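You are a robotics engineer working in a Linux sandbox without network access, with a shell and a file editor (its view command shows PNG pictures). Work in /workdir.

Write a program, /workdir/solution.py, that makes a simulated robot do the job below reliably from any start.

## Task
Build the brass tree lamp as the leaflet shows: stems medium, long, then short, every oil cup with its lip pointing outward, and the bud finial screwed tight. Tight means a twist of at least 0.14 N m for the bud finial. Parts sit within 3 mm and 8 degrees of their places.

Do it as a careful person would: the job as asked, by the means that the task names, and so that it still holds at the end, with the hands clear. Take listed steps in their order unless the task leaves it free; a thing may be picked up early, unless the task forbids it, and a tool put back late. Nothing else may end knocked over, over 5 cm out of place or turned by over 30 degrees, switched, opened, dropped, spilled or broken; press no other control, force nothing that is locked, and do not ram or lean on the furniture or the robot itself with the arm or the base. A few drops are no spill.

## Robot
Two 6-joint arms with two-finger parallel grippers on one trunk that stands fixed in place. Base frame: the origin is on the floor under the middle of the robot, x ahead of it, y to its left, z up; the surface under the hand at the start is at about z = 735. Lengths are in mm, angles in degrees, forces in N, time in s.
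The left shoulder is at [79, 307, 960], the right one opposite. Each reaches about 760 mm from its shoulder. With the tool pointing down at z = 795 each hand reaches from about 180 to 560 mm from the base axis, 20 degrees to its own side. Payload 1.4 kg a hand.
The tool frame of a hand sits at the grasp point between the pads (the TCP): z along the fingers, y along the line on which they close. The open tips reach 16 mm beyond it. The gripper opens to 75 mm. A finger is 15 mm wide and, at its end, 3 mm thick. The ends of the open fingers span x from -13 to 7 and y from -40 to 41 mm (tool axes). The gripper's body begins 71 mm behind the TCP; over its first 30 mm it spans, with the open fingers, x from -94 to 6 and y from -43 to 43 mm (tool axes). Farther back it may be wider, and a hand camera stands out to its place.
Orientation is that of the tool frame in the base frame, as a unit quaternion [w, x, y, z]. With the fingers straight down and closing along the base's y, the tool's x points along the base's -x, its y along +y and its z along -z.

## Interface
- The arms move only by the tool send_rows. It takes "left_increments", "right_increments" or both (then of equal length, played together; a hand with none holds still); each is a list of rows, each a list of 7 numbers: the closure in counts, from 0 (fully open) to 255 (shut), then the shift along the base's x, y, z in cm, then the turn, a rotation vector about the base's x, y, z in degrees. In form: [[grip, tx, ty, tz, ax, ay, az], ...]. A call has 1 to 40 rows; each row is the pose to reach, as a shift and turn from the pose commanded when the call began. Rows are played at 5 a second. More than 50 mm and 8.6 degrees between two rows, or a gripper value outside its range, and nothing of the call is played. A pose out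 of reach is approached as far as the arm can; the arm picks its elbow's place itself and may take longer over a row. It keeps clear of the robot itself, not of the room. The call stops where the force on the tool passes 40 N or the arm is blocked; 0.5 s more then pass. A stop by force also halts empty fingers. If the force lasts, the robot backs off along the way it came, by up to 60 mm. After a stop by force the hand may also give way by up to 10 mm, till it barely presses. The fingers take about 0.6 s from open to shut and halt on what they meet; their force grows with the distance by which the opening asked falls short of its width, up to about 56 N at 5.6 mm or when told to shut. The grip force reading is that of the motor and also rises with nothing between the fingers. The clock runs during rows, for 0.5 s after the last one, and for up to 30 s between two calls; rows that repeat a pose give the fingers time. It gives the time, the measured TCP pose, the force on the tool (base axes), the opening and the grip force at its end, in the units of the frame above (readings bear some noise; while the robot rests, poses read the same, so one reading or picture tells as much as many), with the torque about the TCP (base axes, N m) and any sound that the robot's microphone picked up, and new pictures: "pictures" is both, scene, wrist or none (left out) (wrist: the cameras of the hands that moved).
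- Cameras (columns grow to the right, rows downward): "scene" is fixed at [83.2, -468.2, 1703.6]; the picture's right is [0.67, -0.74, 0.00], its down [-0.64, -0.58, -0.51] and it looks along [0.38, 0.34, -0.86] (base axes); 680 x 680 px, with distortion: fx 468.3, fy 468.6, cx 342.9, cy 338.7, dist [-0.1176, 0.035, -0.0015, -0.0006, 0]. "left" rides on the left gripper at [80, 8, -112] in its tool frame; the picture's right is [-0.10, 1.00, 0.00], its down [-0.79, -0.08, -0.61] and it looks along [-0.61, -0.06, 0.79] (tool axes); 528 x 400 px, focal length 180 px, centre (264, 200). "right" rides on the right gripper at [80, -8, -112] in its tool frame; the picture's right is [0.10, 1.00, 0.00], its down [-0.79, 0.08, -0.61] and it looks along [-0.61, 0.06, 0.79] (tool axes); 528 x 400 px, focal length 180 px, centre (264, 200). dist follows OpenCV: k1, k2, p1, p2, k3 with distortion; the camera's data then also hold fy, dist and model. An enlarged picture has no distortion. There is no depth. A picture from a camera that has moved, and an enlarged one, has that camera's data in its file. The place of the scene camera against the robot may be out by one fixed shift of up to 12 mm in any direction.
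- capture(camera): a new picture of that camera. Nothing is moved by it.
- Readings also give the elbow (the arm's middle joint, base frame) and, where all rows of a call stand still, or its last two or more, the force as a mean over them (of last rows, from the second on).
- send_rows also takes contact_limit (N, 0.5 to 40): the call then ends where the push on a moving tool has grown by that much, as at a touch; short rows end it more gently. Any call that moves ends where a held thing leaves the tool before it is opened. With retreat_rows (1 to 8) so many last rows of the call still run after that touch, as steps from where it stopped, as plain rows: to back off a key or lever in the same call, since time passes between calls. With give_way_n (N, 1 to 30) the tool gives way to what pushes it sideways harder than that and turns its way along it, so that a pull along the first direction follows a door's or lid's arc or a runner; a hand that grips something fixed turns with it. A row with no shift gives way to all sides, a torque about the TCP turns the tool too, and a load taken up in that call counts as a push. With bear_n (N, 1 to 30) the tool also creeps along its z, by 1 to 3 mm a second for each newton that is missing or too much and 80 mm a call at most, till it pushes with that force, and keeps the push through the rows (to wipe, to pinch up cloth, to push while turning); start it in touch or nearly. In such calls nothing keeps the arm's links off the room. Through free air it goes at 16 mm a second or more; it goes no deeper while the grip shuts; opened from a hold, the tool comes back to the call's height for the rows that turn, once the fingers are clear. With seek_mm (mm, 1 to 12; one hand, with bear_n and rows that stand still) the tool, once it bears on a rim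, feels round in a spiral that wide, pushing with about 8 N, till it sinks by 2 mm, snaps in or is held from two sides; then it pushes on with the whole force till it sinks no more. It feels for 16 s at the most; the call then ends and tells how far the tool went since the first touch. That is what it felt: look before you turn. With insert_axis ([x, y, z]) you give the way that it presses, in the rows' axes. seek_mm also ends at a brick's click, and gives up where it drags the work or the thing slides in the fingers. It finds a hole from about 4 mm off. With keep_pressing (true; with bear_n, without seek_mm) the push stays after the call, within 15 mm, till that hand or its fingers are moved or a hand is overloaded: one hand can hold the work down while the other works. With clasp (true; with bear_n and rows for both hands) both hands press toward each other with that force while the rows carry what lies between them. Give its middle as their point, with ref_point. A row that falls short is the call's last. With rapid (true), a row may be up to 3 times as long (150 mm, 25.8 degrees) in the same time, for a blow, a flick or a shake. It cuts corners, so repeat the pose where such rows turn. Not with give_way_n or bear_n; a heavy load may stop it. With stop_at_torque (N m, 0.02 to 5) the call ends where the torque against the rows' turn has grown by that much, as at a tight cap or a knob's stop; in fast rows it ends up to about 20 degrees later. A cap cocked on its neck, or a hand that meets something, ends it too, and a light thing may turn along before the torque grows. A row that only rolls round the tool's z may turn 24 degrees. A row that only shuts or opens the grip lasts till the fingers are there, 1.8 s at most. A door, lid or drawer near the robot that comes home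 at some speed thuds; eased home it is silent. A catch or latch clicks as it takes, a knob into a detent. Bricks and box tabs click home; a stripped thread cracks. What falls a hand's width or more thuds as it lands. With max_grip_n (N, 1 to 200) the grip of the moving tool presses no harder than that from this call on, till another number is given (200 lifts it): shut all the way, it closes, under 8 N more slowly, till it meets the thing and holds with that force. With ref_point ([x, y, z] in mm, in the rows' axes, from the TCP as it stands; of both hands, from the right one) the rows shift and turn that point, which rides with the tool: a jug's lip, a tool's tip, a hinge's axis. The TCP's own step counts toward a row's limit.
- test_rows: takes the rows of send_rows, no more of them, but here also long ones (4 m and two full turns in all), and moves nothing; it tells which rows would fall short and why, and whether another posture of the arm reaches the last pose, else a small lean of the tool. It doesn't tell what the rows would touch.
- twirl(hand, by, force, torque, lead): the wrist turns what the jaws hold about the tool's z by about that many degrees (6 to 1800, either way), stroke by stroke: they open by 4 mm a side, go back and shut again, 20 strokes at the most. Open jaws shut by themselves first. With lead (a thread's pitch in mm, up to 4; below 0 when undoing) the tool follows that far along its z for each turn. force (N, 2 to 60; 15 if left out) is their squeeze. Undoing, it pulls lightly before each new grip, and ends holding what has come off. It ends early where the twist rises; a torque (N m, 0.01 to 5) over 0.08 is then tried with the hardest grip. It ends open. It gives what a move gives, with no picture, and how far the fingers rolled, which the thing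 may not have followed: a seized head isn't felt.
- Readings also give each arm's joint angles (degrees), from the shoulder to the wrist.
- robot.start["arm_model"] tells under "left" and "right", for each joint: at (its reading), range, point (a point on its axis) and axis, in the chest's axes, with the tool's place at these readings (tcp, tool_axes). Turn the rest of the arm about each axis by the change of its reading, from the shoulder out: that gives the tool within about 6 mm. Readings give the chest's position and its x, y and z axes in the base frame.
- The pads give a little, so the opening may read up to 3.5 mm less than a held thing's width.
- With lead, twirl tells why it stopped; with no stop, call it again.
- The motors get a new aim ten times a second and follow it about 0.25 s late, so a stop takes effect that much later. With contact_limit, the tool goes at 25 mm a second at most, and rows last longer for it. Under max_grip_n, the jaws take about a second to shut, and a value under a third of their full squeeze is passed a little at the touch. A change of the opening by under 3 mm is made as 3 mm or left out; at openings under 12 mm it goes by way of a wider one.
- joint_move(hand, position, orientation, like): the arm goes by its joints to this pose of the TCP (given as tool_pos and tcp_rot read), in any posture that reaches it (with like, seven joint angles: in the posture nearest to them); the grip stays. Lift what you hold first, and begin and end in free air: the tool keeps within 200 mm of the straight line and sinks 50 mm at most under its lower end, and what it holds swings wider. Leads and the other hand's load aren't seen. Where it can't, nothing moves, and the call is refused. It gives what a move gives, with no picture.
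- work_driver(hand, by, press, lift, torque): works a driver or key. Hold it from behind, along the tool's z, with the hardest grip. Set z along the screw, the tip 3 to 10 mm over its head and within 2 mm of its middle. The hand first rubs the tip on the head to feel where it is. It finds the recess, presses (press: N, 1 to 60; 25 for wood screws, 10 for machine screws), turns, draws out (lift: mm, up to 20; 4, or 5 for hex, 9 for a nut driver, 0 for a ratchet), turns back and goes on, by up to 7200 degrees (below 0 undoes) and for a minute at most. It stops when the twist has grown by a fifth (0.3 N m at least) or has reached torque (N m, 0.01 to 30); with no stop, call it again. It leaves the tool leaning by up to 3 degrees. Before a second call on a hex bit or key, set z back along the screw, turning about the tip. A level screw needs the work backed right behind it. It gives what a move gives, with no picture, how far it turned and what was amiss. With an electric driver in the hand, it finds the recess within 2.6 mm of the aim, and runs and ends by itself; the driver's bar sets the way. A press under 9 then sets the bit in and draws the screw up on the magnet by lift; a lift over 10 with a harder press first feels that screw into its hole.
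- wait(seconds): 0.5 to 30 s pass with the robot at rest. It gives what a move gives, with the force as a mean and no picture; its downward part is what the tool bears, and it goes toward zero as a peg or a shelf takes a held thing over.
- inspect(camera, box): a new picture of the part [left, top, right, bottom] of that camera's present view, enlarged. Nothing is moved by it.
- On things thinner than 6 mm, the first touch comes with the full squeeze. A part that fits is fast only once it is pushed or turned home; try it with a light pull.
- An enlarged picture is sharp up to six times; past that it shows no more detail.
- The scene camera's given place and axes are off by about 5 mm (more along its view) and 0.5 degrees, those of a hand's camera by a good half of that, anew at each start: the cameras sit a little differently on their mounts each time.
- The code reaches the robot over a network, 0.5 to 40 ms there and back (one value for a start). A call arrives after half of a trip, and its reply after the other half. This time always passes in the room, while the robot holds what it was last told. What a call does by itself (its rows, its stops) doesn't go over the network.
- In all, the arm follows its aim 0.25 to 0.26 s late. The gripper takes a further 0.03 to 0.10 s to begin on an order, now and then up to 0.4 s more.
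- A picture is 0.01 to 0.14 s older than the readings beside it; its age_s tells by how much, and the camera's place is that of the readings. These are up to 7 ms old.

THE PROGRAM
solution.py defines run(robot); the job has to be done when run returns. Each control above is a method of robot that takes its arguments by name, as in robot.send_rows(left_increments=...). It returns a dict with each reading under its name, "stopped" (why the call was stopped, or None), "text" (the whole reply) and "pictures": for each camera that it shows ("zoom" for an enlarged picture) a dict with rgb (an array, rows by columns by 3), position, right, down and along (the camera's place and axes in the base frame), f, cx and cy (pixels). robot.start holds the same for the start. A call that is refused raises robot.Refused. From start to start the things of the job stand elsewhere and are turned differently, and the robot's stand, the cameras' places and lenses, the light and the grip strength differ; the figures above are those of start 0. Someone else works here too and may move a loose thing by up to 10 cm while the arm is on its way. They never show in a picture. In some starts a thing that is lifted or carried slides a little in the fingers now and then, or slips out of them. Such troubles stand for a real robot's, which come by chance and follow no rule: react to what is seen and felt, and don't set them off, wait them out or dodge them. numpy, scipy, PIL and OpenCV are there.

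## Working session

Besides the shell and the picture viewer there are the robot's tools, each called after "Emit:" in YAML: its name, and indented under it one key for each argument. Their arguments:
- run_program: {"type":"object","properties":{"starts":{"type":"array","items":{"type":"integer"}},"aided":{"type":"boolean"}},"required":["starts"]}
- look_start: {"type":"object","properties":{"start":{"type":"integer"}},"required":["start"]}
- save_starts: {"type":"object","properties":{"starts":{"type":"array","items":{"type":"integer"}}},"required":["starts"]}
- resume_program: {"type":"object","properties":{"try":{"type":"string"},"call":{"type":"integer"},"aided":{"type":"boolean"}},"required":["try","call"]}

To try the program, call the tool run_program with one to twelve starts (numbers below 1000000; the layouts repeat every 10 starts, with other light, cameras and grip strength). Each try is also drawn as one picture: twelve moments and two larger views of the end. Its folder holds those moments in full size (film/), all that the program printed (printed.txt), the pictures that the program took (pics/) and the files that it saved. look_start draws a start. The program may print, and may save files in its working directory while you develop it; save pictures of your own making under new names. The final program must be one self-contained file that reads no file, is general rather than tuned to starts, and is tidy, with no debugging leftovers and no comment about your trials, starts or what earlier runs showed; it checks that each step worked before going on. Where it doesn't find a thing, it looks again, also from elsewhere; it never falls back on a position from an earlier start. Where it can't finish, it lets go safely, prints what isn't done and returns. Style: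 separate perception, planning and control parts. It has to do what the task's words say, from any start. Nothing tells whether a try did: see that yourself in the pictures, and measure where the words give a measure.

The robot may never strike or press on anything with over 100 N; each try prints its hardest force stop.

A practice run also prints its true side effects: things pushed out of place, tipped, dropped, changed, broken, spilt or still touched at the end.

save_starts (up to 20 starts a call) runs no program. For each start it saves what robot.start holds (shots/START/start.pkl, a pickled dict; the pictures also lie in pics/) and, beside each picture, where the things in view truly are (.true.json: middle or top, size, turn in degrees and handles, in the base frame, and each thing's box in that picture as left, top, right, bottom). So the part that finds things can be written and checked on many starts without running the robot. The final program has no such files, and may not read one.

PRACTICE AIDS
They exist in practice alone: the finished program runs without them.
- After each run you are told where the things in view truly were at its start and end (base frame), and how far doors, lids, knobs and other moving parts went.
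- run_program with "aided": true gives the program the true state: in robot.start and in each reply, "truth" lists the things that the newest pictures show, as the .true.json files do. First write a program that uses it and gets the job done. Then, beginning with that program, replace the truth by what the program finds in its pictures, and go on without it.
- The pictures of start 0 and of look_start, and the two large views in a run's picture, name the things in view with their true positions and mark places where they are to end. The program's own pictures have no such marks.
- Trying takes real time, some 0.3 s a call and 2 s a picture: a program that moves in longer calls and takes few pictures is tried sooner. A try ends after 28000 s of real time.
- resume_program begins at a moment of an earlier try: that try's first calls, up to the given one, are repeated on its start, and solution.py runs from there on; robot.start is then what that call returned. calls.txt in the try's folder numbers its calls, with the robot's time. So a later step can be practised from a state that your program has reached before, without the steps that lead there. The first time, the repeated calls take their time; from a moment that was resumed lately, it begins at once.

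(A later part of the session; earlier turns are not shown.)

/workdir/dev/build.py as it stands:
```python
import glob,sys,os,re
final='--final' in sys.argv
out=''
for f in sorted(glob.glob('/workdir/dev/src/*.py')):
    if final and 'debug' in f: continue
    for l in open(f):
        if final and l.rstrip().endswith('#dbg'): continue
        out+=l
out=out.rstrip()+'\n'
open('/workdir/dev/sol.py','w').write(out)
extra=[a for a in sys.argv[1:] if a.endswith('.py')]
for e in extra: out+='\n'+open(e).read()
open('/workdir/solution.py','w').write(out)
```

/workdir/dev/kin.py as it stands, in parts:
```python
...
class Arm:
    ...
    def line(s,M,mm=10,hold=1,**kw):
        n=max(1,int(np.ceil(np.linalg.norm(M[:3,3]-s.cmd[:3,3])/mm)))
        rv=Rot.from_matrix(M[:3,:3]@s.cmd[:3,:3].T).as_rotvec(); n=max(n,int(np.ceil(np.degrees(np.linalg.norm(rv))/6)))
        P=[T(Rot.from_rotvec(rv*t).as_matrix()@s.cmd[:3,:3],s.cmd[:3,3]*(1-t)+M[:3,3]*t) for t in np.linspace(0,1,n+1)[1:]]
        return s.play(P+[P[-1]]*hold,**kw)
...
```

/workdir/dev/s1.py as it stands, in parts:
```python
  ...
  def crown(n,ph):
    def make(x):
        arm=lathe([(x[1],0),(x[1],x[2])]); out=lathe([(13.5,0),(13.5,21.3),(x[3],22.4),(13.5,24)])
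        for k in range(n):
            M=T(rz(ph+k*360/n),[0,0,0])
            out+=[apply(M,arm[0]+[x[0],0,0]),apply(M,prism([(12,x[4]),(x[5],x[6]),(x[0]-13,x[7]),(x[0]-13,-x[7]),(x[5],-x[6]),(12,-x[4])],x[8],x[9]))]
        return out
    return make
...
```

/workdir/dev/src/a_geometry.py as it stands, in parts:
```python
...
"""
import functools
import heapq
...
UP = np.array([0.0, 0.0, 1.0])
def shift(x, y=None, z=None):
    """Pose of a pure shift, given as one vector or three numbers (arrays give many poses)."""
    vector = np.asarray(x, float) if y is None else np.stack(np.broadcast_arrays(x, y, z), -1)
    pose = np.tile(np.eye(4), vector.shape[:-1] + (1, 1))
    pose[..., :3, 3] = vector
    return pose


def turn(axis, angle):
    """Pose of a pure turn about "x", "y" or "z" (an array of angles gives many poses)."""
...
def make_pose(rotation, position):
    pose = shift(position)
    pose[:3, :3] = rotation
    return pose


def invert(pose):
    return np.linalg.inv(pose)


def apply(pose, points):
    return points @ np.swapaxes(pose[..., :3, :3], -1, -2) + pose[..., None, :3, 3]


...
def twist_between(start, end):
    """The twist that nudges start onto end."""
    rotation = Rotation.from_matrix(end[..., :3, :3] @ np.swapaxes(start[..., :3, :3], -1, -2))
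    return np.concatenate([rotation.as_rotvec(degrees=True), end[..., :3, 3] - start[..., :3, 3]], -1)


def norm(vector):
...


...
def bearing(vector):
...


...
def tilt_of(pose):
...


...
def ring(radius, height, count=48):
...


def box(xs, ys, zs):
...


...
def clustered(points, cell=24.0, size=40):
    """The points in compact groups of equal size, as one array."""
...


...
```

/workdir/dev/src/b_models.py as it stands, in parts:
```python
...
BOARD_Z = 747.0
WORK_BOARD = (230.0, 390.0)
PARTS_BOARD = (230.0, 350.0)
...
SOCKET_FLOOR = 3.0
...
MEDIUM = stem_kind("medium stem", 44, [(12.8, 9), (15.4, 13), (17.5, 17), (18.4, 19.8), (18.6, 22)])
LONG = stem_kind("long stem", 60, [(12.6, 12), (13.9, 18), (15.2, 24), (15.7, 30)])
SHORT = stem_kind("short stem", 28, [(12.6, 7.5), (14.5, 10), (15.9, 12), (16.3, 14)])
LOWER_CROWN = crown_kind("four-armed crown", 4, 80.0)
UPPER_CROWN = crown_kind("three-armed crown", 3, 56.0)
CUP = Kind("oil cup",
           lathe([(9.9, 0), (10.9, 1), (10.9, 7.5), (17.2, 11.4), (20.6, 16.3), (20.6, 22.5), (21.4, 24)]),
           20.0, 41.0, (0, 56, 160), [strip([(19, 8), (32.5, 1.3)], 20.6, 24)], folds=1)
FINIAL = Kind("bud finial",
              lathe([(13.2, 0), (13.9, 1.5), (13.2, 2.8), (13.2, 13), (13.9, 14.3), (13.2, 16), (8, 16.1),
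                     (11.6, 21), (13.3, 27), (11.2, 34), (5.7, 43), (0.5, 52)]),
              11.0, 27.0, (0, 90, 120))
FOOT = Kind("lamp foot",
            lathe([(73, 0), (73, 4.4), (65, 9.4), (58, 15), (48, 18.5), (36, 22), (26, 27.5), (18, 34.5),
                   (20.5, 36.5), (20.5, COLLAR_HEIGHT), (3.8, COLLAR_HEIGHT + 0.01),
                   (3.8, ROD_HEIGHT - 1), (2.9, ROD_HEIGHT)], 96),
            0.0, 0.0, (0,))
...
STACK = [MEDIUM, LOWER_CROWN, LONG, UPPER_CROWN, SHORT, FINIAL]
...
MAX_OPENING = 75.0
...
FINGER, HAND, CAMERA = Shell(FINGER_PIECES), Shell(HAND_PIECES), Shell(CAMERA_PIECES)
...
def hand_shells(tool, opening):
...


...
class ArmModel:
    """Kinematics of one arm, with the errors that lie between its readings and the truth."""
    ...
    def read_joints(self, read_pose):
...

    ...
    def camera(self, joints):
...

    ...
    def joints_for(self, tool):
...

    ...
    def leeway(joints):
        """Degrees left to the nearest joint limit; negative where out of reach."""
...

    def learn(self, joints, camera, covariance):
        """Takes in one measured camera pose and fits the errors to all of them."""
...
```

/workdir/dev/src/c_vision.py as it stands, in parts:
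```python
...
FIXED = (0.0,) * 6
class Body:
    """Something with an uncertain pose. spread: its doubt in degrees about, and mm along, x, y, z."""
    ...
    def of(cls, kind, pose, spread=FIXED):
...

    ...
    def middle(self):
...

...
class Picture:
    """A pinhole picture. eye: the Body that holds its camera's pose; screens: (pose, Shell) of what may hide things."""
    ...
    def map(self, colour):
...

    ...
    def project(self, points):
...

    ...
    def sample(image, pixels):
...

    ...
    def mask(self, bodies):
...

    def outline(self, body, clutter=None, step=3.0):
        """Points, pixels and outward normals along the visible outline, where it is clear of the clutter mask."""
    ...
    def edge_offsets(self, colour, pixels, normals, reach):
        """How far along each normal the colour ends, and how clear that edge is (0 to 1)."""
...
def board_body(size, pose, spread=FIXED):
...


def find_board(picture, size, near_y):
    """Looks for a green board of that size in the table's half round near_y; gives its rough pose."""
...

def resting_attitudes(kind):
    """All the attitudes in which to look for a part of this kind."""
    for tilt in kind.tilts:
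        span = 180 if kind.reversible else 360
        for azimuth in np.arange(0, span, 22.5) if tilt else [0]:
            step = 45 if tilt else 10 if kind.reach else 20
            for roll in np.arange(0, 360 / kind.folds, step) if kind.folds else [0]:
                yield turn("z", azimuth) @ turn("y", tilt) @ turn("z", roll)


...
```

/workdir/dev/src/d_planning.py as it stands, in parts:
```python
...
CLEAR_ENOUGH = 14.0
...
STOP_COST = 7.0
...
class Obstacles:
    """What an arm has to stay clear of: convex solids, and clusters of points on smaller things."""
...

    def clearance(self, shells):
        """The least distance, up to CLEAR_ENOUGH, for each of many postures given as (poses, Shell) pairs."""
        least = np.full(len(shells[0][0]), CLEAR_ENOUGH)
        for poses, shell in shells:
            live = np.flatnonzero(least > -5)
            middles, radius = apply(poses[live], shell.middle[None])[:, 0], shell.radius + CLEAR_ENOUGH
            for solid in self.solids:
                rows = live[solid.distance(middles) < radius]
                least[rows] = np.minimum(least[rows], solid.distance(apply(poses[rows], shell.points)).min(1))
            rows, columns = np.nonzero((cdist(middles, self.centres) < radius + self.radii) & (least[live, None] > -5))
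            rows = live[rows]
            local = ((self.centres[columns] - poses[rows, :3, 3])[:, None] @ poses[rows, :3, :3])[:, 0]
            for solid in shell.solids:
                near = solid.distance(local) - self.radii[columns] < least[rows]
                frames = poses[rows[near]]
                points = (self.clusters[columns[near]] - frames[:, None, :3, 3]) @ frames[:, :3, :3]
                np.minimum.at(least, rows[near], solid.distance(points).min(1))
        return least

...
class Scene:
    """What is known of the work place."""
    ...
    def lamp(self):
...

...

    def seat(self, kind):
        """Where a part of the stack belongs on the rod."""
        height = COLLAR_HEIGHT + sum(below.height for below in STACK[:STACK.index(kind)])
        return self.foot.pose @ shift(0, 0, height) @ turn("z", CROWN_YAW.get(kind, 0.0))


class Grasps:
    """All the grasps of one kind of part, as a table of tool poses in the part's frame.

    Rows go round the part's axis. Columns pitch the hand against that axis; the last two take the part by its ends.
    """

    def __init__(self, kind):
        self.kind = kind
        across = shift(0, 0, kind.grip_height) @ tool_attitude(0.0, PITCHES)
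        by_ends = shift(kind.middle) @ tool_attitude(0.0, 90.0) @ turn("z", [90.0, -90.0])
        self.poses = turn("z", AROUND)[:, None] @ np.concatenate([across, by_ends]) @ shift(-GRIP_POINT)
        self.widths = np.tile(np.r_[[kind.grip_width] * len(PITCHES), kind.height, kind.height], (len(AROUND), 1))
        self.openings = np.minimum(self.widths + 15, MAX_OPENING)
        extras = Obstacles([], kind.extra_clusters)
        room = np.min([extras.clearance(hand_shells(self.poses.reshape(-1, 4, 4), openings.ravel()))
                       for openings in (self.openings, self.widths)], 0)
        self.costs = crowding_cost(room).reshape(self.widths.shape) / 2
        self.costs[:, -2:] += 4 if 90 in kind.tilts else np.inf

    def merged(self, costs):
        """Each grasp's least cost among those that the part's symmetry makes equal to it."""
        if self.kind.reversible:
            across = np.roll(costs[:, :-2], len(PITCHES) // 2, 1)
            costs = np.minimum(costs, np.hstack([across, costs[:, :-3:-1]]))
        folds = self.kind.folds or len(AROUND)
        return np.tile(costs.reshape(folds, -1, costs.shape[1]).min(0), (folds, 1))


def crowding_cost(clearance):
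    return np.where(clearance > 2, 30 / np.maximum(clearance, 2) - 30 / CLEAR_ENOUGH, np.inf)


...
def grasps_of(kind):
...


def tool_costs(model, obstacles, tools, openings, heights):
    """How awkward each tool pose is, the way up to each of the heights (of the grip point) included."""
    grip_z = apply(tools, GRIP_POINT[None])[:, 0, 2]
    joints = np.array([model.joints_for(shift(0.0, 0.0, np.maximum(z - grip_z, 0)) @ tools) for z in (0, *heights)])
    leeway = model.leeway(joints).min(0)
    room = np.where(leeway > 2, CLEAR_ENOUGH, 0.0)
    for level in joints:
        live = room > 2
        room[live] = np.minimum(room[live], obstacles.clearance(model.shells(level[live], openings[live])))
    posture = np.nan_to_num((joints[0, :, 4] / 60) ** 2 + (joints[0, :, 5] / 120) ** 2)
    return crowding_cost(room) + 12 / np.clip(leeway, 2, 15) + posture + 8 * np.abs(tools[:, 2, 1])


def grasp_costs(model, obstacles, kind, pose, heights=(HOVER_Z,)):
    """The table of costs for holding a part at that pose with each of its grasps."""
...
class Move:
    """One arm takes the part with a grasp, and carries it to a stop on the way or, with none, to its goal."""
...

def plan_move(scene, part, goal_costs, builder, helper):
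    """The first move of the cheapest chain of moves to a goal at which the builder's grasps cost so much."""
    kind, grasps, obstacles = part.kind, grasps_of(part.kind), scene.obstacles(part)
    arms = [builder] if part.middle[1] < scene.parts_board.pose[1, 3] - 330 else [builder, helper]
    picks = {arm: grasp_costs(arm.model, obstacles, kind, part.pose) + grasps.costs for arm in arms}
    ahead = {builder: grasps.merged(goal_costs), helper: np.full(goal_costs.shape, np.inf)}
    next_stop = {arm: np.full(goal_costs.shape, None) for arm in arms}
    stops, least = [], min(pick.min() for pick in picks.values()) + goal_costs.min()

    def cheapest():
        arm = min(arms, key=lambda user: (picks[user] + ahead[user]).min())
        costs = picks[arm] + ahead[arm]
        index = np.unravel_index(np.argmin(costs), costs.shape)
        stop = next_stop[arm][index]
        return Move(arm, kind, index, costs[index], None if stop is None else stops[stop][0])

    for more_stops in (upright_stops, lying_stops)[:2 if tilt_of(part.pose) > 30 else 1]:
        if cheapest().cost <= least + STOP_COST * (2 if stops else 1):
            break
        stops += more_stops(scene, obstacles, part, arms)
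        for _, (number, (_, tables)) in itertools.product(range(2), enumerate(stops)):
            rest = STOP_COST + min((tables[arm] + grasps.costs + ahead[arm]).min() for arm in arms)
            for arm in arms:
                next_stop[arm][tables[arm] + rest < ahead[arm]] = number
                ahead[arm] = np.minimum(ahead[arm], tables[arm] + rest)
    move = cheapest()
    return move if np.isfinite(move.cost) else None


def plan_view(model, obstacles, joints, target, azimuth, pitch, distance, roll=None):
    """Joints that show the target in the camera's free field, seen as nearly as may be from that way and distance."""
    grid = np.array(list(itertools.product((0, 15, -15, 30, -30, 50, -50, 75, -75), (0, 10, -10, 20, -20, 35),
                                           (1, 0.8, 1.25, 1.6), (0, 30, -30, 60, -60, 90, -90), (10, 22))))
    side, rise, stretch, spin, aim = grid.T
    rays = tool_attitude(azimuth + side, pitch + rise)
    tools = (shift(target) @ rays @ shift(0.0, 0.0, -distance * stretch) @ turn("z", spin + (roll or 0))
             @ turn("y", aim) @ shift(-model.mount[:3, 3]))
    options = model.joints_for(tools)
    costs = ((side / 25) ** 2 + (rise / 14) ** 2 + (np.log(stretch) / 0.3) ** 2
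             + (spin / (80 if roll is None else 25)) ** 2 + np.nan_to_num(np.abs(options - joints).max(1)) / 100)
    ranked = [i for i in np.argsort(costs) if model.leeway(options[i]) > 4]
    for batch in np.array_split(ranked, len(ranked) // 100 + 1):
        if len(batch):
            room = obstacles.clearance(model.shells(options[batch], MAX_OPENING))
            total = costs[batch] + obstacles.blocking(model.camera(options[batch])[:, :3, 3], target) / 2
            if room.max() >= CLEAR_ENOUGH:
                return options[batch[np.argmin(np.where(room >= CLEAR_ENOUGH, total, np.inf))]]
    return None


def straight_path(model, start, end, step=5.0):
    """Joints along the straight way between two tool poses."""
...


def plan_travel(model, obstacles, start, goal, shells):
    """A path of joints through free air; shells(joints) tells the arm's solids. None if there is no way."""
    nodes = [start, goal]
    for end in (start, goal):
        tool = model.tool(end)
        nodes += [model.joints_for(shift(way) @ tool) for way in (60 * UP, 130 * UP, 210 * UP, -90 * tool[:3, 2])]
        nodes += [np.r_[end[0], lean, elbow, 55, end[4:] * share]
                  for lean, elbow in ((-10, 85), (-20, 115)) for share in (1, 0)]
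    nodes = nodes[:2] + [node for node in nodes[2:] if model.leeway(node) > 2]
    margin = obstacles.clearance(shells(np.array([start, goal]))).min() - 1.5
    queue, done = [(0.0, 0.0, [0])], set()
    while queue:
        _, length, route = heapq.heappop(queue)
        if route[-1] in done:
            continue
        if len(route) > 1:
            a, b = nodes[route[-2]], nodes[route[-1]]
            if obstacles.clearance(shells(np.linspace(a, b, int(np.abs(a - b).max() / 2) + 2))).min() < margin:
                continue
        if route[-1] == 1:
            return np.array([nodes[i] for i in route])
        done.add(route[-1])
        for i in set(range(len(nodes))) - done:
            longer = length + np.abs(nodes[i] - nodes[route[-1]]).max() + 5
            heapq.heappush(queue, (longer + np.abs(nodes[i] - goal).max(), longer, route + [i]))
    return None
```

```bash
cd /workdir
python3 - <<'E'
s=open('dev/src/d_planning.py').read()
def sub(old,new):
    global s
    assert old in s,old; s=s.replace(old,new,1)
sub('''    def clearance(self, shells):
        """The least distance, up to CLEAR_ENOUGH, for each of many postures given as (poses, Shell) pairs."""
        least = np.full(len(shells[0][0]), CLEAR_ENOUGH)''','''    def clearance(self, shells, enough=CLEAR_ENOUGH):
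        """The least distance, up to enough, for each of many postures given as (poses, Shell) pairs."""
        least = np.full(len(shells[0][0]), enough)''')
sub("shell.radius + CLEAR_ENOUGH","shell.radius + enough")
sub('''    def seat(self, kind):''','''    def finished(self):
        """The scene as it would be with the whole lamp built, and the loose parts still where they are."""
        scene = copy.copy(self)
        scene.fitted = [Body.of(kind, self.seat(kind)) for kind in STACK]
        scene.fitted += [Body.of(CUP, socket) for crown in scene.fitted for socket in sockets_of(crown)]
        return scene

    def seat(self, kind):''')
sub('''class Grasps:''','''def sockets_of(crown):
    """The poses of a crown's cups, each with its lip outward."""
    count = crown.kind.folds if crown.kind.reach else 0
    return [crown.pose @ turn("z", 360.0 * k / count) @ shift(crown.kind.reach, 0, SOCKET_FLOOR) for k in range(count)]


class Grasps:''')
i=s.index('def plan_move'); j=s.index('def plan_view')
s=s[:i]+'''def plan_move(scene, part, goal_costs, builder, helper, early=False):
    """The first move of the cheapest chain of moves to a goal at which the builder's grasps cost so much.

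    early: the part is to wait at a stop that stays within reach when the lamp is built.
    """
    kind, grasps = part.kind, grasps_of(part.kind)
    arms = [builder] if part.middle[1] < scene.parts_board.pose[1, 3] - 330 else [builder, helper]
    picks = {arm: grasp_costs(arm.model, scene.obstacles(part), kind, part.pose) + grasps.costs for arm in arms}
    never = np.full(goal_costs.shape, np.inf)
    to_goal = {builder: grasps.merged(goal_costs), helper: never}
    by_stops = {arm: never for arm in arms}
    next_stop = {arm: np.zeros(goal_costs.shape, int) for arm in arms}
    stops, least = [], min(pick.min() for pick in picks.values()) + goal_costs.min()

    def cheapest():
        moves = []
        for arm in arms:
            for ahead in [by_stops[arm]] + ([] if early else [to_goal[arm]]):
                costs = picks[arm] + ahead
                index = np.unravel_index(np.argmin(costs), costs.shape)
                if np.isfinite(costs[index]):
                    stop = stops[next_stop[arm][index]][0] if ahead is by_stops[arm] else None
                    moves.append(Move(arm, kind, index, costs[index], stop))
        return min(moves, key=lambda move: move.cost, default=None)

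    for more_stops in (upright_stops, lying_stops)[:2 if tilt_of(part.pose) > 30 else 1]:
        move = cheapest()
        if move is not None and move.cost <= least + STOP_COST * (2 if stops else 1):
            break
        stops += more_stops(scene, (scene.finished() if early else scene).obstacles(part), part, arms)
        for _, (number, (pose, tables)) in itertools.product(range(2), enumerate(stops)):
            rest = min((tables[arm] + grasps.costs + np.minimum(to_goal[arm], by_stops[arm])).min() for arm in arms)
            for arm in arms:
                costs = tables[arm] + rest + STOP_COST * (1 if tilt_of(pose) < 1 else 1.5)
                next_stop[arm][costs < by_stops[arm]] = number
                by_stops[arm] = np.minimum(by_stops[arm], costs)
    return cheapest()


def best_placing(model, obstacles, poses, in_hand, opening, heights):
    """Of several poses for a held part, the one that the arm reaches best; None if it reaches none."""
    tools = poses @ invert(in_hand)
    costs = tool_costs(model, obstacles, tools, np.full(len(tools), opening), heights, least_room=0.5)
    return poses[np.argmin(costs)] if np.isfinite(costs.min()) else None


'''+s[j:]
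sub('''def crowding_cost(clearance):
    return np.where(clearance > 2, 30 / np.maximum(clearance, 2) - 30 / CLEAR_ENOUGH, np.inf)''','''def crowding_cost(clearance, least=2.0):
    return np.where(clearance > least, 30 / np.maximum(clearance, least) - 30 / CLEAR_ENOUGH, np.inf)''')
sub("def tool_costs(model, obstacles, tools, openings, heights):","def tool_costs(model, obstacles, tools, openings, heights, least_room=2.0):")
sub("room = np.where(leeway > 2, CLEAR_ENOUGH, 0.0)","room = np.where(leeway > least_room, CLEAR_ENOUGH, 0.0)")
sub("live = room > 2\n","live = room > least_room\n")
sub("return crowding_cost(room) + 12 / np.clip(leeway, 2, 15)","return crowding_cost(room, least_room) + 12 / np.clip(leeway, 0.5, 15)")
i=s.index('def plan_travel')
s=s[:i]+'''def plan_travel(model, obstacles, start, goal, shells, room):
    """A path of joints that keeps that much room, less near its ends; None if there is no way.

    shells(joints) tells the solids of the arm and of what it holds.
    """
    nodes = [start, goal]
    for end in (start, goal):
        tool = model.tool(end)
        nodes += [model.joints_for(shift(way) @ tool)
                  for way in (50 * UP, 110 * UP, 200 * UP, -60 * tool[:3, 2], -130 * tool[:3, 2])]
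        nodes += [np.r_[end[0], lean, elbow, wrist, end[4:] * share]
                  for lean, elbow, wrist in ((-10, 85, 55), (-15, 110, 70), (-25, 80, 45)) for share in (1, 0)]
    nodes = nodes[:2] + [node for node in nodes[2:] if model.leeway(node) > 2]
    ends = model.tool(np.array([start, goal]))[:, :3, 3]
    room_at_ends = obstacles.clearance(shells(np.array([start, goal])), room)

    def is_free(a, b):
        joints = np.linspace(a, b, int(np.abs(a - b).max() / 2) + 2)
        wanted = (room_at_ends + cdist(model.tool(joints)[:, :3, 3], ends) * room / 250).min(1)
        return (obstacles.clearance(shells(joints), room) > np.minimum(wanted, room) - 2).all()

    queue, done = [(0.0, 0.0, [0])], set()
    while queue:
        _, length, route = heapq.heappop(queue)
        last = route[-1]
        if last in done or (last != 0 and not is_free(nodes[route[-2]], nodes[last])):
            continue
        if last == 1:
            return np.array([nodes[i] for i in route])
        done.add(last)
        for i in set(range(len(nodes))) - done:
            longer = length + np.abs(nodes[i] - nodes[last]).max() + 5
            heapq.heappush(queue, (longer + np.abs(nodes[i] - goal).max(), longer, route + [i]))
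    return None


'''
open('dev/src/d_planning.py','w').write(s)
s=open('dev/src/a_geometry.py').read(); s=s.replace('import functools','import copy\nimport functools'); open('dev/src/a_geometry.py','w').write(s)
E
cat > dev/src/e_control.py <<'E'
# ======================================================================================
# Control: one arm with its gripper and camera
# ======================================================================================

ROWS_PER_SECOND = 5


class Setback(Exception):
    """A step did not work out; the job looks again and goes on from what it finds."""


def camera_pose(shot):
    axes = np.array([shot["right"], shot["down"], shot["along"]]).T
    return make_pose(Rotation.from_matrix(axes).as_matrix(), shot["position"])


class Arm:
    """Plays paths of joints as rows, works the gripper and takes pictures."""

    def __init__(self, robot, side):
        self.robot, self.side, self.reply = robot, side, robot.start
        self.commanded = self.read_pose
        self.read_mount = invert(self.commanded) @ camera_pose(robot.start["pictures"][side])
        shoulder = np.r_[robot.start["arm_model"][side]["point"][0][:2], robot.start["chest position"][2]]
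        self.model = ArmModel(shoulder, self.read_mount)
        self.closure, self.squeeze = 0.0, 200.0
        self.held, self.in_hand = None, None

    def reading(self, name):
        return np.asarray(self.reply[f"{self.side}_{name}"], float)

    @property
    def read_pose(self):
        return make_pose(Rotation.from_quat(np.roll(self.reading("tcp_rot"), -1)).as_matrix(), self.reading("tool_pos"))

    @property
    def joints(self):
        return self.model.read_joints(self.read_pose)

    @property
    def aim(self):
        return self.model.read_joints(self.commanded)

    @property
    def tool(self):
        return self.model.tool(self.joints)

    @property
    def opening(self):
        return float(self.reading("gripper_width"))

    def shells(self, joints):
        shells = self.model.shells(joints, self.opening)
        return shells + [(shells[0][0] @ self.in_hand, self.held.shell)] if self.held else shells

    def play(self, rows_of_joints, **options):
        """Sends one row for each posture; gives why the robot stopped early, or None."""
        poses = self.model.read_pose(np.asarray(rows_of_joints))
        for first in range(0, len(poses), 40):
            twists = twist_between(self.commanded, poses[first:first + 40])
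            rows = np.c_[np.full(len(twists), self.closure), twists[:, 3:] / 10, twists[:, :3]]
            self.reply = self.robot.send_rows(**{f"{self.side}_increments": rows.tolist()}, pictures="none",
                                              max_grip_n=self.squeeze, **options)
            self.commanded = poses[first + len(twists) - 1]
            lag = twist_between(self.commanded, self.read_pose)
            if self.reply["stopped"] or norm(lag[3:]) > 12:
                self.commanded = self.read_pose
                return self.reply["stopped"] or "fell short"
        return None

    def follow(self, path, speed=170.0, **options):
        """Moves along a path of joints at that speed (mm/s), easing in and out."""
        dense = np.vstack([np.linspace(a, b, int(np.abs(a - b).max()) + 2) for a, b in zip(path, path[1:])])
        poses = self.model.read_pose(dense)
        steps = twist_between(poses[:-1], poses[1:])
        turns = np.maximum(norm(steps[:, :3]), np.abs(np.diff(dense, axis=0)).max(1) * 0.8)
        effort = np.r_[0, np.cumsum(np.maximum(norm(steps[:, 3:]) * ROWS_PER_SECOND / speed, turns / 7.8) + 1e-9)]
        count = int(effort[-1]) + 2
        pace = np.minimum(np.minimum(np.arange(count) + 0.5, np.arange(count)[::-1] + 0.5), 1.0)
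        marks = np.cumsum(pace) / pace.sum() * effort[-1]
        return self.play(np.stack([np.interp(marks, effort, column) for column in dense.T], 1), **options)

    def slide(self, tool, speed=90.0, **options):
        """Moves the aim of the tool to a pose in a straight line."""
        path = straight_path(self.model, self.model.tool(self.aim), tool)
        if self.model.leeway(path).min() < -1:
            raise Setback("a pose is out of reach")
        return self.follow(path, speed, **options)

    def correct(self, change, speed=40.0, **options):
        """Moves the tool by a change of pose, given in the base frame."""
        return self.slide(change @ self.model.tool(self.aim), speed, **options)

    def set_opening(self, opening):
        """The fingers go to this opening during the next move."""
        self.closure = float(np.clip(255 * (1 - opening / MAX_OPENING), 0, 255))

    def open(self, opening):
        self.set_opening(opening)
        self.play([self.aim] * 2)
        self.held = self.in_hand = None

    def shut(self, squeeze):
        self.closure, self.squeeze = 255.0, squeeze
        self.play([self.aim] * 3)

    def shoot(self, window=None):
        """A picture of the whole view or of a window in it, as (rgb, focal length, centre, joints)."""
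        if window is None:
            self.reply = self.robot.capture(camera=self.side)
        else:
            self.reply = self.robot.inspect(camera=self.side, box=[int(edge) for edge in window])
        shot = self.reply["pictures"][self.side if window is None else "zoom"]
        joints = self.model.read_joints(camera_pose(shot) @ invert(self.read_mount))
        return np.asarray(shot["rgb"]), shot["f"], (shot["cx"] - 0.5, shot["cy"] - 0.5), joints


E
cat > dev/src/f_job.py <<'E'
# ======================================================================================
# The job: looking, handling and building
# ======================================================================================

VIEW_SIZE, VIEW_FOCAL = np.array([528, 400]), 180.0
CARRY_SQUEEZE = 25.0
TRAVEL_FLOOR = 800.0


class Workshop:
    """Both arms and the scene: moves the arms through free air and keeps the scene up to date."""

    def __init__(self, robot):
        self.builder, self.helper = Arm(robot, "right"), Arm(robot, "left")
        self.scene = Scene()

    def other(self, arm):
        return self.helper if arm is self.builder else self.builder

    def other_clusters(self, arm):
        other = self.other(arm)
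        return [clustered(np.vstack([apply(pose, shell.points) for pose, shell in other.shells(other.joints)]), 60.0)]

    def travel(self, arm, goal):
        """Takes the arm to a posture; the other arm makes way if it has to."""
        for room, parked in ((45.0, False), (30.0, False), (30.0, True), (12.0, True)):
            others = self.other_clusters(arm)
            if parked or Obstacles([], others[0]).clearance(arm.shells(goal[None]), 60.0)[0] < 60:
                self.park(self.other(arm))
                others = self.other_clusters(arm)
            obstacles = self.scene.obstacles(floor=TRAVEL_FLOOR - room / 2, others=others)
            path = plan_travel(arm.model, obstacles, arm.aim, goal, arm.shells, room)
            if path is not None:
                stopped = arm.follow(path)
                if stopped:
                    raise Setback(f"the {arm.side} arm stopped on its way: {stopped}")
                return
        raise Setback(f"no free way for the {arm.side} arm")

    def park(self, arm):
        goal = np.array([15.0 if arm is self.helper else -25.0, -15, 95, 65, 0, 0])
        if np.abs(arm.aim - goal).max() > 3:
            obstacles = self.scene.obstacles(floor=TRAVEL_FLOOR - 20, others=self.other_clusters(arm))
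            for room in (35.0, 12.0):
                path = plan_travel(arm.model, obstacles, arm.aim, goal, arm.shells, room)
                if path is not None:
                    arm.follow(path)
                    return

    def view(self, arm, target, azimuth, pitch, distance, roll=None, beside_other=False):
        """Brings the arm's camera to bear on the target; tells whether it could."""
        obstacles = self.scene.obstacles(floor=TRAVEL_FLOOR + 15, others=self.other_clusters(arm) if beside_other else ())
        goal = plan_view(arm.model, obstacles, arm.aim, target, azimuth, pitch, distance, roll)
        if goal is not None:
            self.travel(arm, goal)
        return goal is not None

    def picture(self, arm, points=None, spread=FIXED):
        """A picture that frames the points, or of the whole view."""
        window = None
        if points is not None:
            local = apply(invert(arm.model.camera(arm.joints)), points)
            pixels = (VIEW_SIZE / 2 + VIEW_FOCAL * local[:, :2] / np.maximum(local[:, 2:], 20)).clip(0, VIEW_SIZE)
            size = np.round(VIEW_SIZE * np.clip(((np.ptp(pixels, axis=0) + 24) / VIEW_SIZE).max(), 0.25, 0.6))
            corner = np.round((pixels.max(0) + pixels.min(0) - size) / 2).clip(0, VIEW_SIZE - size)
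            window = np.r_[corner, corner + size]
        rgb, focal, centre, joints = arm.shoot(window)
        other = self.other(arm)
        screens = [item for item in hand_shells(arm.model.tool(joints), arm.opening) if item[1] is not CAMERA]
        picture = Picture(rgb, focal, centre, Body([], arm.model.camera(joints), spread),
                          screens + other.model.shells(other.joints, other.opening))
        picture.joints = joints
        return picture

    def find_mount(self, arm):
        """Measures where the camera sits against the fingers."""
        rgb, focal, centre, _ = arm.shoot((172, 140, 356, 280))
        picture = Picture(rgb, focal, centre, Body([], arm.read_mount, (0.2, 0.2, 0.2, 3, 3, 3)))
        match = find_mount(picture, arm.opening)
        return match, picture.eye.pose

    def learn_posture(self, arm, board=None):
        """Measures where the arm's camera truly is, against the boards and the foot, and refines its model.

        board: one that is to be searched for first, because the model may still be far out.
        """
        picture = self.picture(arm, spread=(2.5,) * 3 + (15,) * 3 if board else (0.6,) * 3 + (4,) * 3)
        if board:
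            found = find_board(picture, 2 * board.pieces[0].max(0)[:2], board.pose[1, 3])
            if found is None:
                return False
            picture.eye.pose = board.pose @ invert(found) @ picture.eye.pose
        scene = self.scene
        marks = scene.boards + scene.lamp[:1]
        fit([picture], marks, (10, 8, 6, 4, 3, 2, 2) if board else (4, 3, 2, 2), scene.fitted + scene.loose)
        good = max(mark.match for mark in marks) > 0.55
        if good:
            arm.model.learn(picture.joints, picture.eye.pose, picture.eye.covariance)
        return good

    def measure_board(self, arm, size, near_y, eye_spread):
        """Finds a board for the first time."""
        for azimuth, pitch in ((0, 25), (25, 30), (-25, 30), (0, 40)):
            target = np.array([480.0, near_y, BOARD_Z])
            if self.view(arm, target, bearing(target - arm.model.shoulder[:3, 3]) + azimuth, pitch, 430):
                picture = self.picture(arm, spread=eye_spread)
                found = find_board(picture, size, near_y)
                if found is not None:
                    board = board_body(size, found, (0, 0, 4, 20, 20, 0))
                    fit([picture], [board], (12, 10, 8, 6, 4, 3, 2, 2))
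                    if board.match > 0.5:
                        return board_body(size, board.pose)
        raise Setback("a board is not to be seen")

    def calibrate(self, arm, board):
        """Looks at the board from several sides, to learn how far the arm's readings are out."""
        mounts = []
        for azimuth, pitch, distance, roll in ((0, 25, 430, 0), (-30, 35, 420, 45), (-25, 50, 380, -30),
                                               (0, 55, 400, 0), (30, 50, 380, 30), (35, 30, 420, -45)):
            if self.view(arm, board.pose[:3, 3], azimuth, pitch, distance, roll):
                if max([match for match, _ in mounts], default=0) < 0.85 and len(mounts) < 3:
                    mounts.append(self.find_mount(arm))
                    arm.model.mount = max(mounts, key=lambda mount: mount[0])[1]
                self.learn_posture(arm, board)
        if len(arm.model.sightings) < 4:
            raise Setback(f"the {arm.side} camera does not see its board well")

    def find_foot(self):
        """Finds the lamp foot on the work board."""
        scene, arm = self.scene, self.builder
        for azimuth in (0, -30, 30):
            if self.view(arm, scene.work_board.pose[:3, 3], azimuth, 35, 400):
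                picture = self.picture(arm)
                foot = Body.of(FOOT, scene.work_board.pose @ shift(0, 50, 0), (0, 0, 0, 20, 20, 0))
                foot.pose = shift(board_shift(picture, foot, 110)) @ foot.pose
                fit([picture], [foot], (6, 4, 3))
                picture = self.picture(arm, foot.points)
                fit([picture], [foot], (8, 5, 3, 3))
                if foot.match > 0.55:
                    scene.foot = Body.of(FOOT, foot.pose)
                    return
        raise Setback("the lamp foot is not to be seen")

    def get_bearings(self):
        scene, builder, helper = self.scene, self.builder, self.helper
        scene.work_board = self.measure_board(builder, WORK_BOARD, builder.model.shoulder[1, 3], (2, 2, 0.5, 5, 5, 12))
        self.calibrate(builder, scene.work_board)
        self.find_foot()
        self.park(helper)
        scene.parts_board = self.measure_board(builder, PARTS_BOARD, scene.work_board.pose[1, 3] + 560, (0.1,) * 6)
        self.calibrate(helper, scene.parts_board)


E
python3 - <<'E'
s=open('/workdir/dev/src/c_vision.py').read()
s=s.replace('''def resting_attitudes(''','''def board_shift(picture, body, radius):
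    """The level shift, up to radius mm, that best lays the lowest ring of a round body on brass."""
    steps = np.arange(-radius, radius + 1, 5.0)
    shifts, size = box(steps, steps, [0]), body.kind.corners[:, 0].max()
    inner, outer = (picture.sample(picture.map("brass"), picture.project(
        shifts[:, None] + apply(body.pose, ring(size + gap, 5, 24)))[0]).mean(1) for gap in (-8, 8))
    return shifts[np.argmax(inner - outer)]


def resting_attitudes(''')
open('/workdir/dev/src/c_vision.py','w').write(s)
E
cat > dev/src/y_debug.py <<'E'
import pickle, time, os, sys
np.set_printoptions(precision=2, suppress=True, linewidth=170)
NAMES={'medium lamp stem':MEDIUM,'long lamp stem':LONG,'short lamp stem':SHORT,'four-armed crown':LOWER_CROWN,'three-armed crown':UPPER_CROWN,'brass oil cup':CUP,'bud finial':FINIAL,'lamp foot':FOOT}
class D:
    calls=0; t=0; n=0; shots=[]; truth={}; on=False
def log(*a): print('[%d %.0fs c%.0f]'%(D.calls,D.t,time.process_time()),*a,flush=True)
class Spy:
    def __init__(s,robot): s.r=robot; s.start=robot.start; s.Refused=robot.Refused; D.on=True; s.note(robot.start)
    def note(s,r):
        D.t=r.get('time',D.t)
        if r.get('truth'): D.truth=r['truth']
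    def __getattr__(s,name):
        def call(**kw):
            r=getattr(s.r,name)(**kw); D.calls+=1; s.note(r)
            if r.get('stopped'): log('STOPPED',r['stopped'])
            extra=[l for l in r['text'].split('\n') if not l.startswith(('time:','left','right','chest'))]
            if extra and name=='send_rows' and any(extra): log('TEXT',' / '.join(extra)[:300])
            return r
        return call
def overlay(p,bodies,clutter=()):
    im=p.rgb.copy()
    for b in bodies:
        pts,uv,n=p.outline(b,p.mask([*clutter,*[o for o in bodies if o is not b and o.colour=='brass']]))
        if not len(pts): continue
        off,w=p.edge_offsets(b.colour,uv,n,3)
        for (u,v),o,ww in zip(uv,off,w): cv2.circle(im,(int(round(u)),int(round(v))),1 if p.focal>250 else 0,(255,0,255) if abs(o)<1.5 and ww>.3 else (255,0,0),-1)
    return im
def show(tag,p,bodies,clutter=()):
    if not D.on: return
    im=overlay(p,bodies,clutter); cv2.putText(im,'%d %s'%(D.calls,tag),(4,16),0,.5,(255,255,0),1)
    os.makedirs('dbg',exist_ok=True); D.n+=1; cv2.imwrite('dbg/%03d_%d_%s.jpg'%(D.n,D.calls,tag.split()[0]),im[...,::-1],[1,85])
_fit=fit
def fit(pictures,bodies,reaches,clutter=()):
    e0=[p.eye.pose for p in pictures]; _fit(pictures,bodies,reaches,clutter)
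    who=sys._getframe(1).f_code.co_name
    if who=='track': who=sys._getframe(2).f_code.co_name
    if who not in('explain_blob',):
        for p,e in zip(pictures,e0): show(who+' '+' '.join('%.2f'%b.match for b in bodies),p,bodies,clutter)
        if D.on: log('fit',who,np.array([b.match for b in bodies]),*[twist_between(e,p.eye.pose) for p,e in zip(pictures,e0) if max(p.eye.spread)>0])
E
cat > dev/x1.py <<'E'
def run(robot):
    robot=Spy(robot); W=Workshop(robot); truth=robot.start['truth']
    W.get_bearings(); sc=W.scene
    for a in (W.builder,W.helper): log(a.side,a.model.errors,twist_between(a.read_mount,a.model.mount))
    log(sc.work_board.pose[:3,3],bearing(sc.work_board.pose[:3,0]),sc.parts_board.pose[:3,3],bearing(sc.parts_board.pose[:3,0]),sc.foot.pose[:3,3])
    P=[]; T=list(truth)
    for arm,board,views in ((W.helper,sc.parts_board,[(-20,-70,-20),(-20,70,15),(-60,0,0)]),(W.builder,sc.work_board,[(50,110,25),(40,-130,-15),(-40,-80,0),(110,0,-30)])):
        for dx,dy,az in views:
            t=apply(board.pose,np.array([[dx,dy,0.]]))[0]
            if W.view(arm,t,az,25,340):
                W.learn_posture(arm); P.append((arm.side,W.picture(arm,ring(150,0,12)+t))); T+=D.truth
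    for a in (W.builder,W.helper): log(a.side,a.model.errors)
    pickle.dump(([(s,p.rgb,p.focal,p.centre,p.joints,p.eye.pose) for s,p in P],[b.pose for b in (sc.work_board,sc.parts_board,sc.foot)],T),open('s.pkl','wb'))
E
python3 dev/build.py dev/x1.py; python3 dev/p1.py 0 | grep -c NONE
```

```text
7
```

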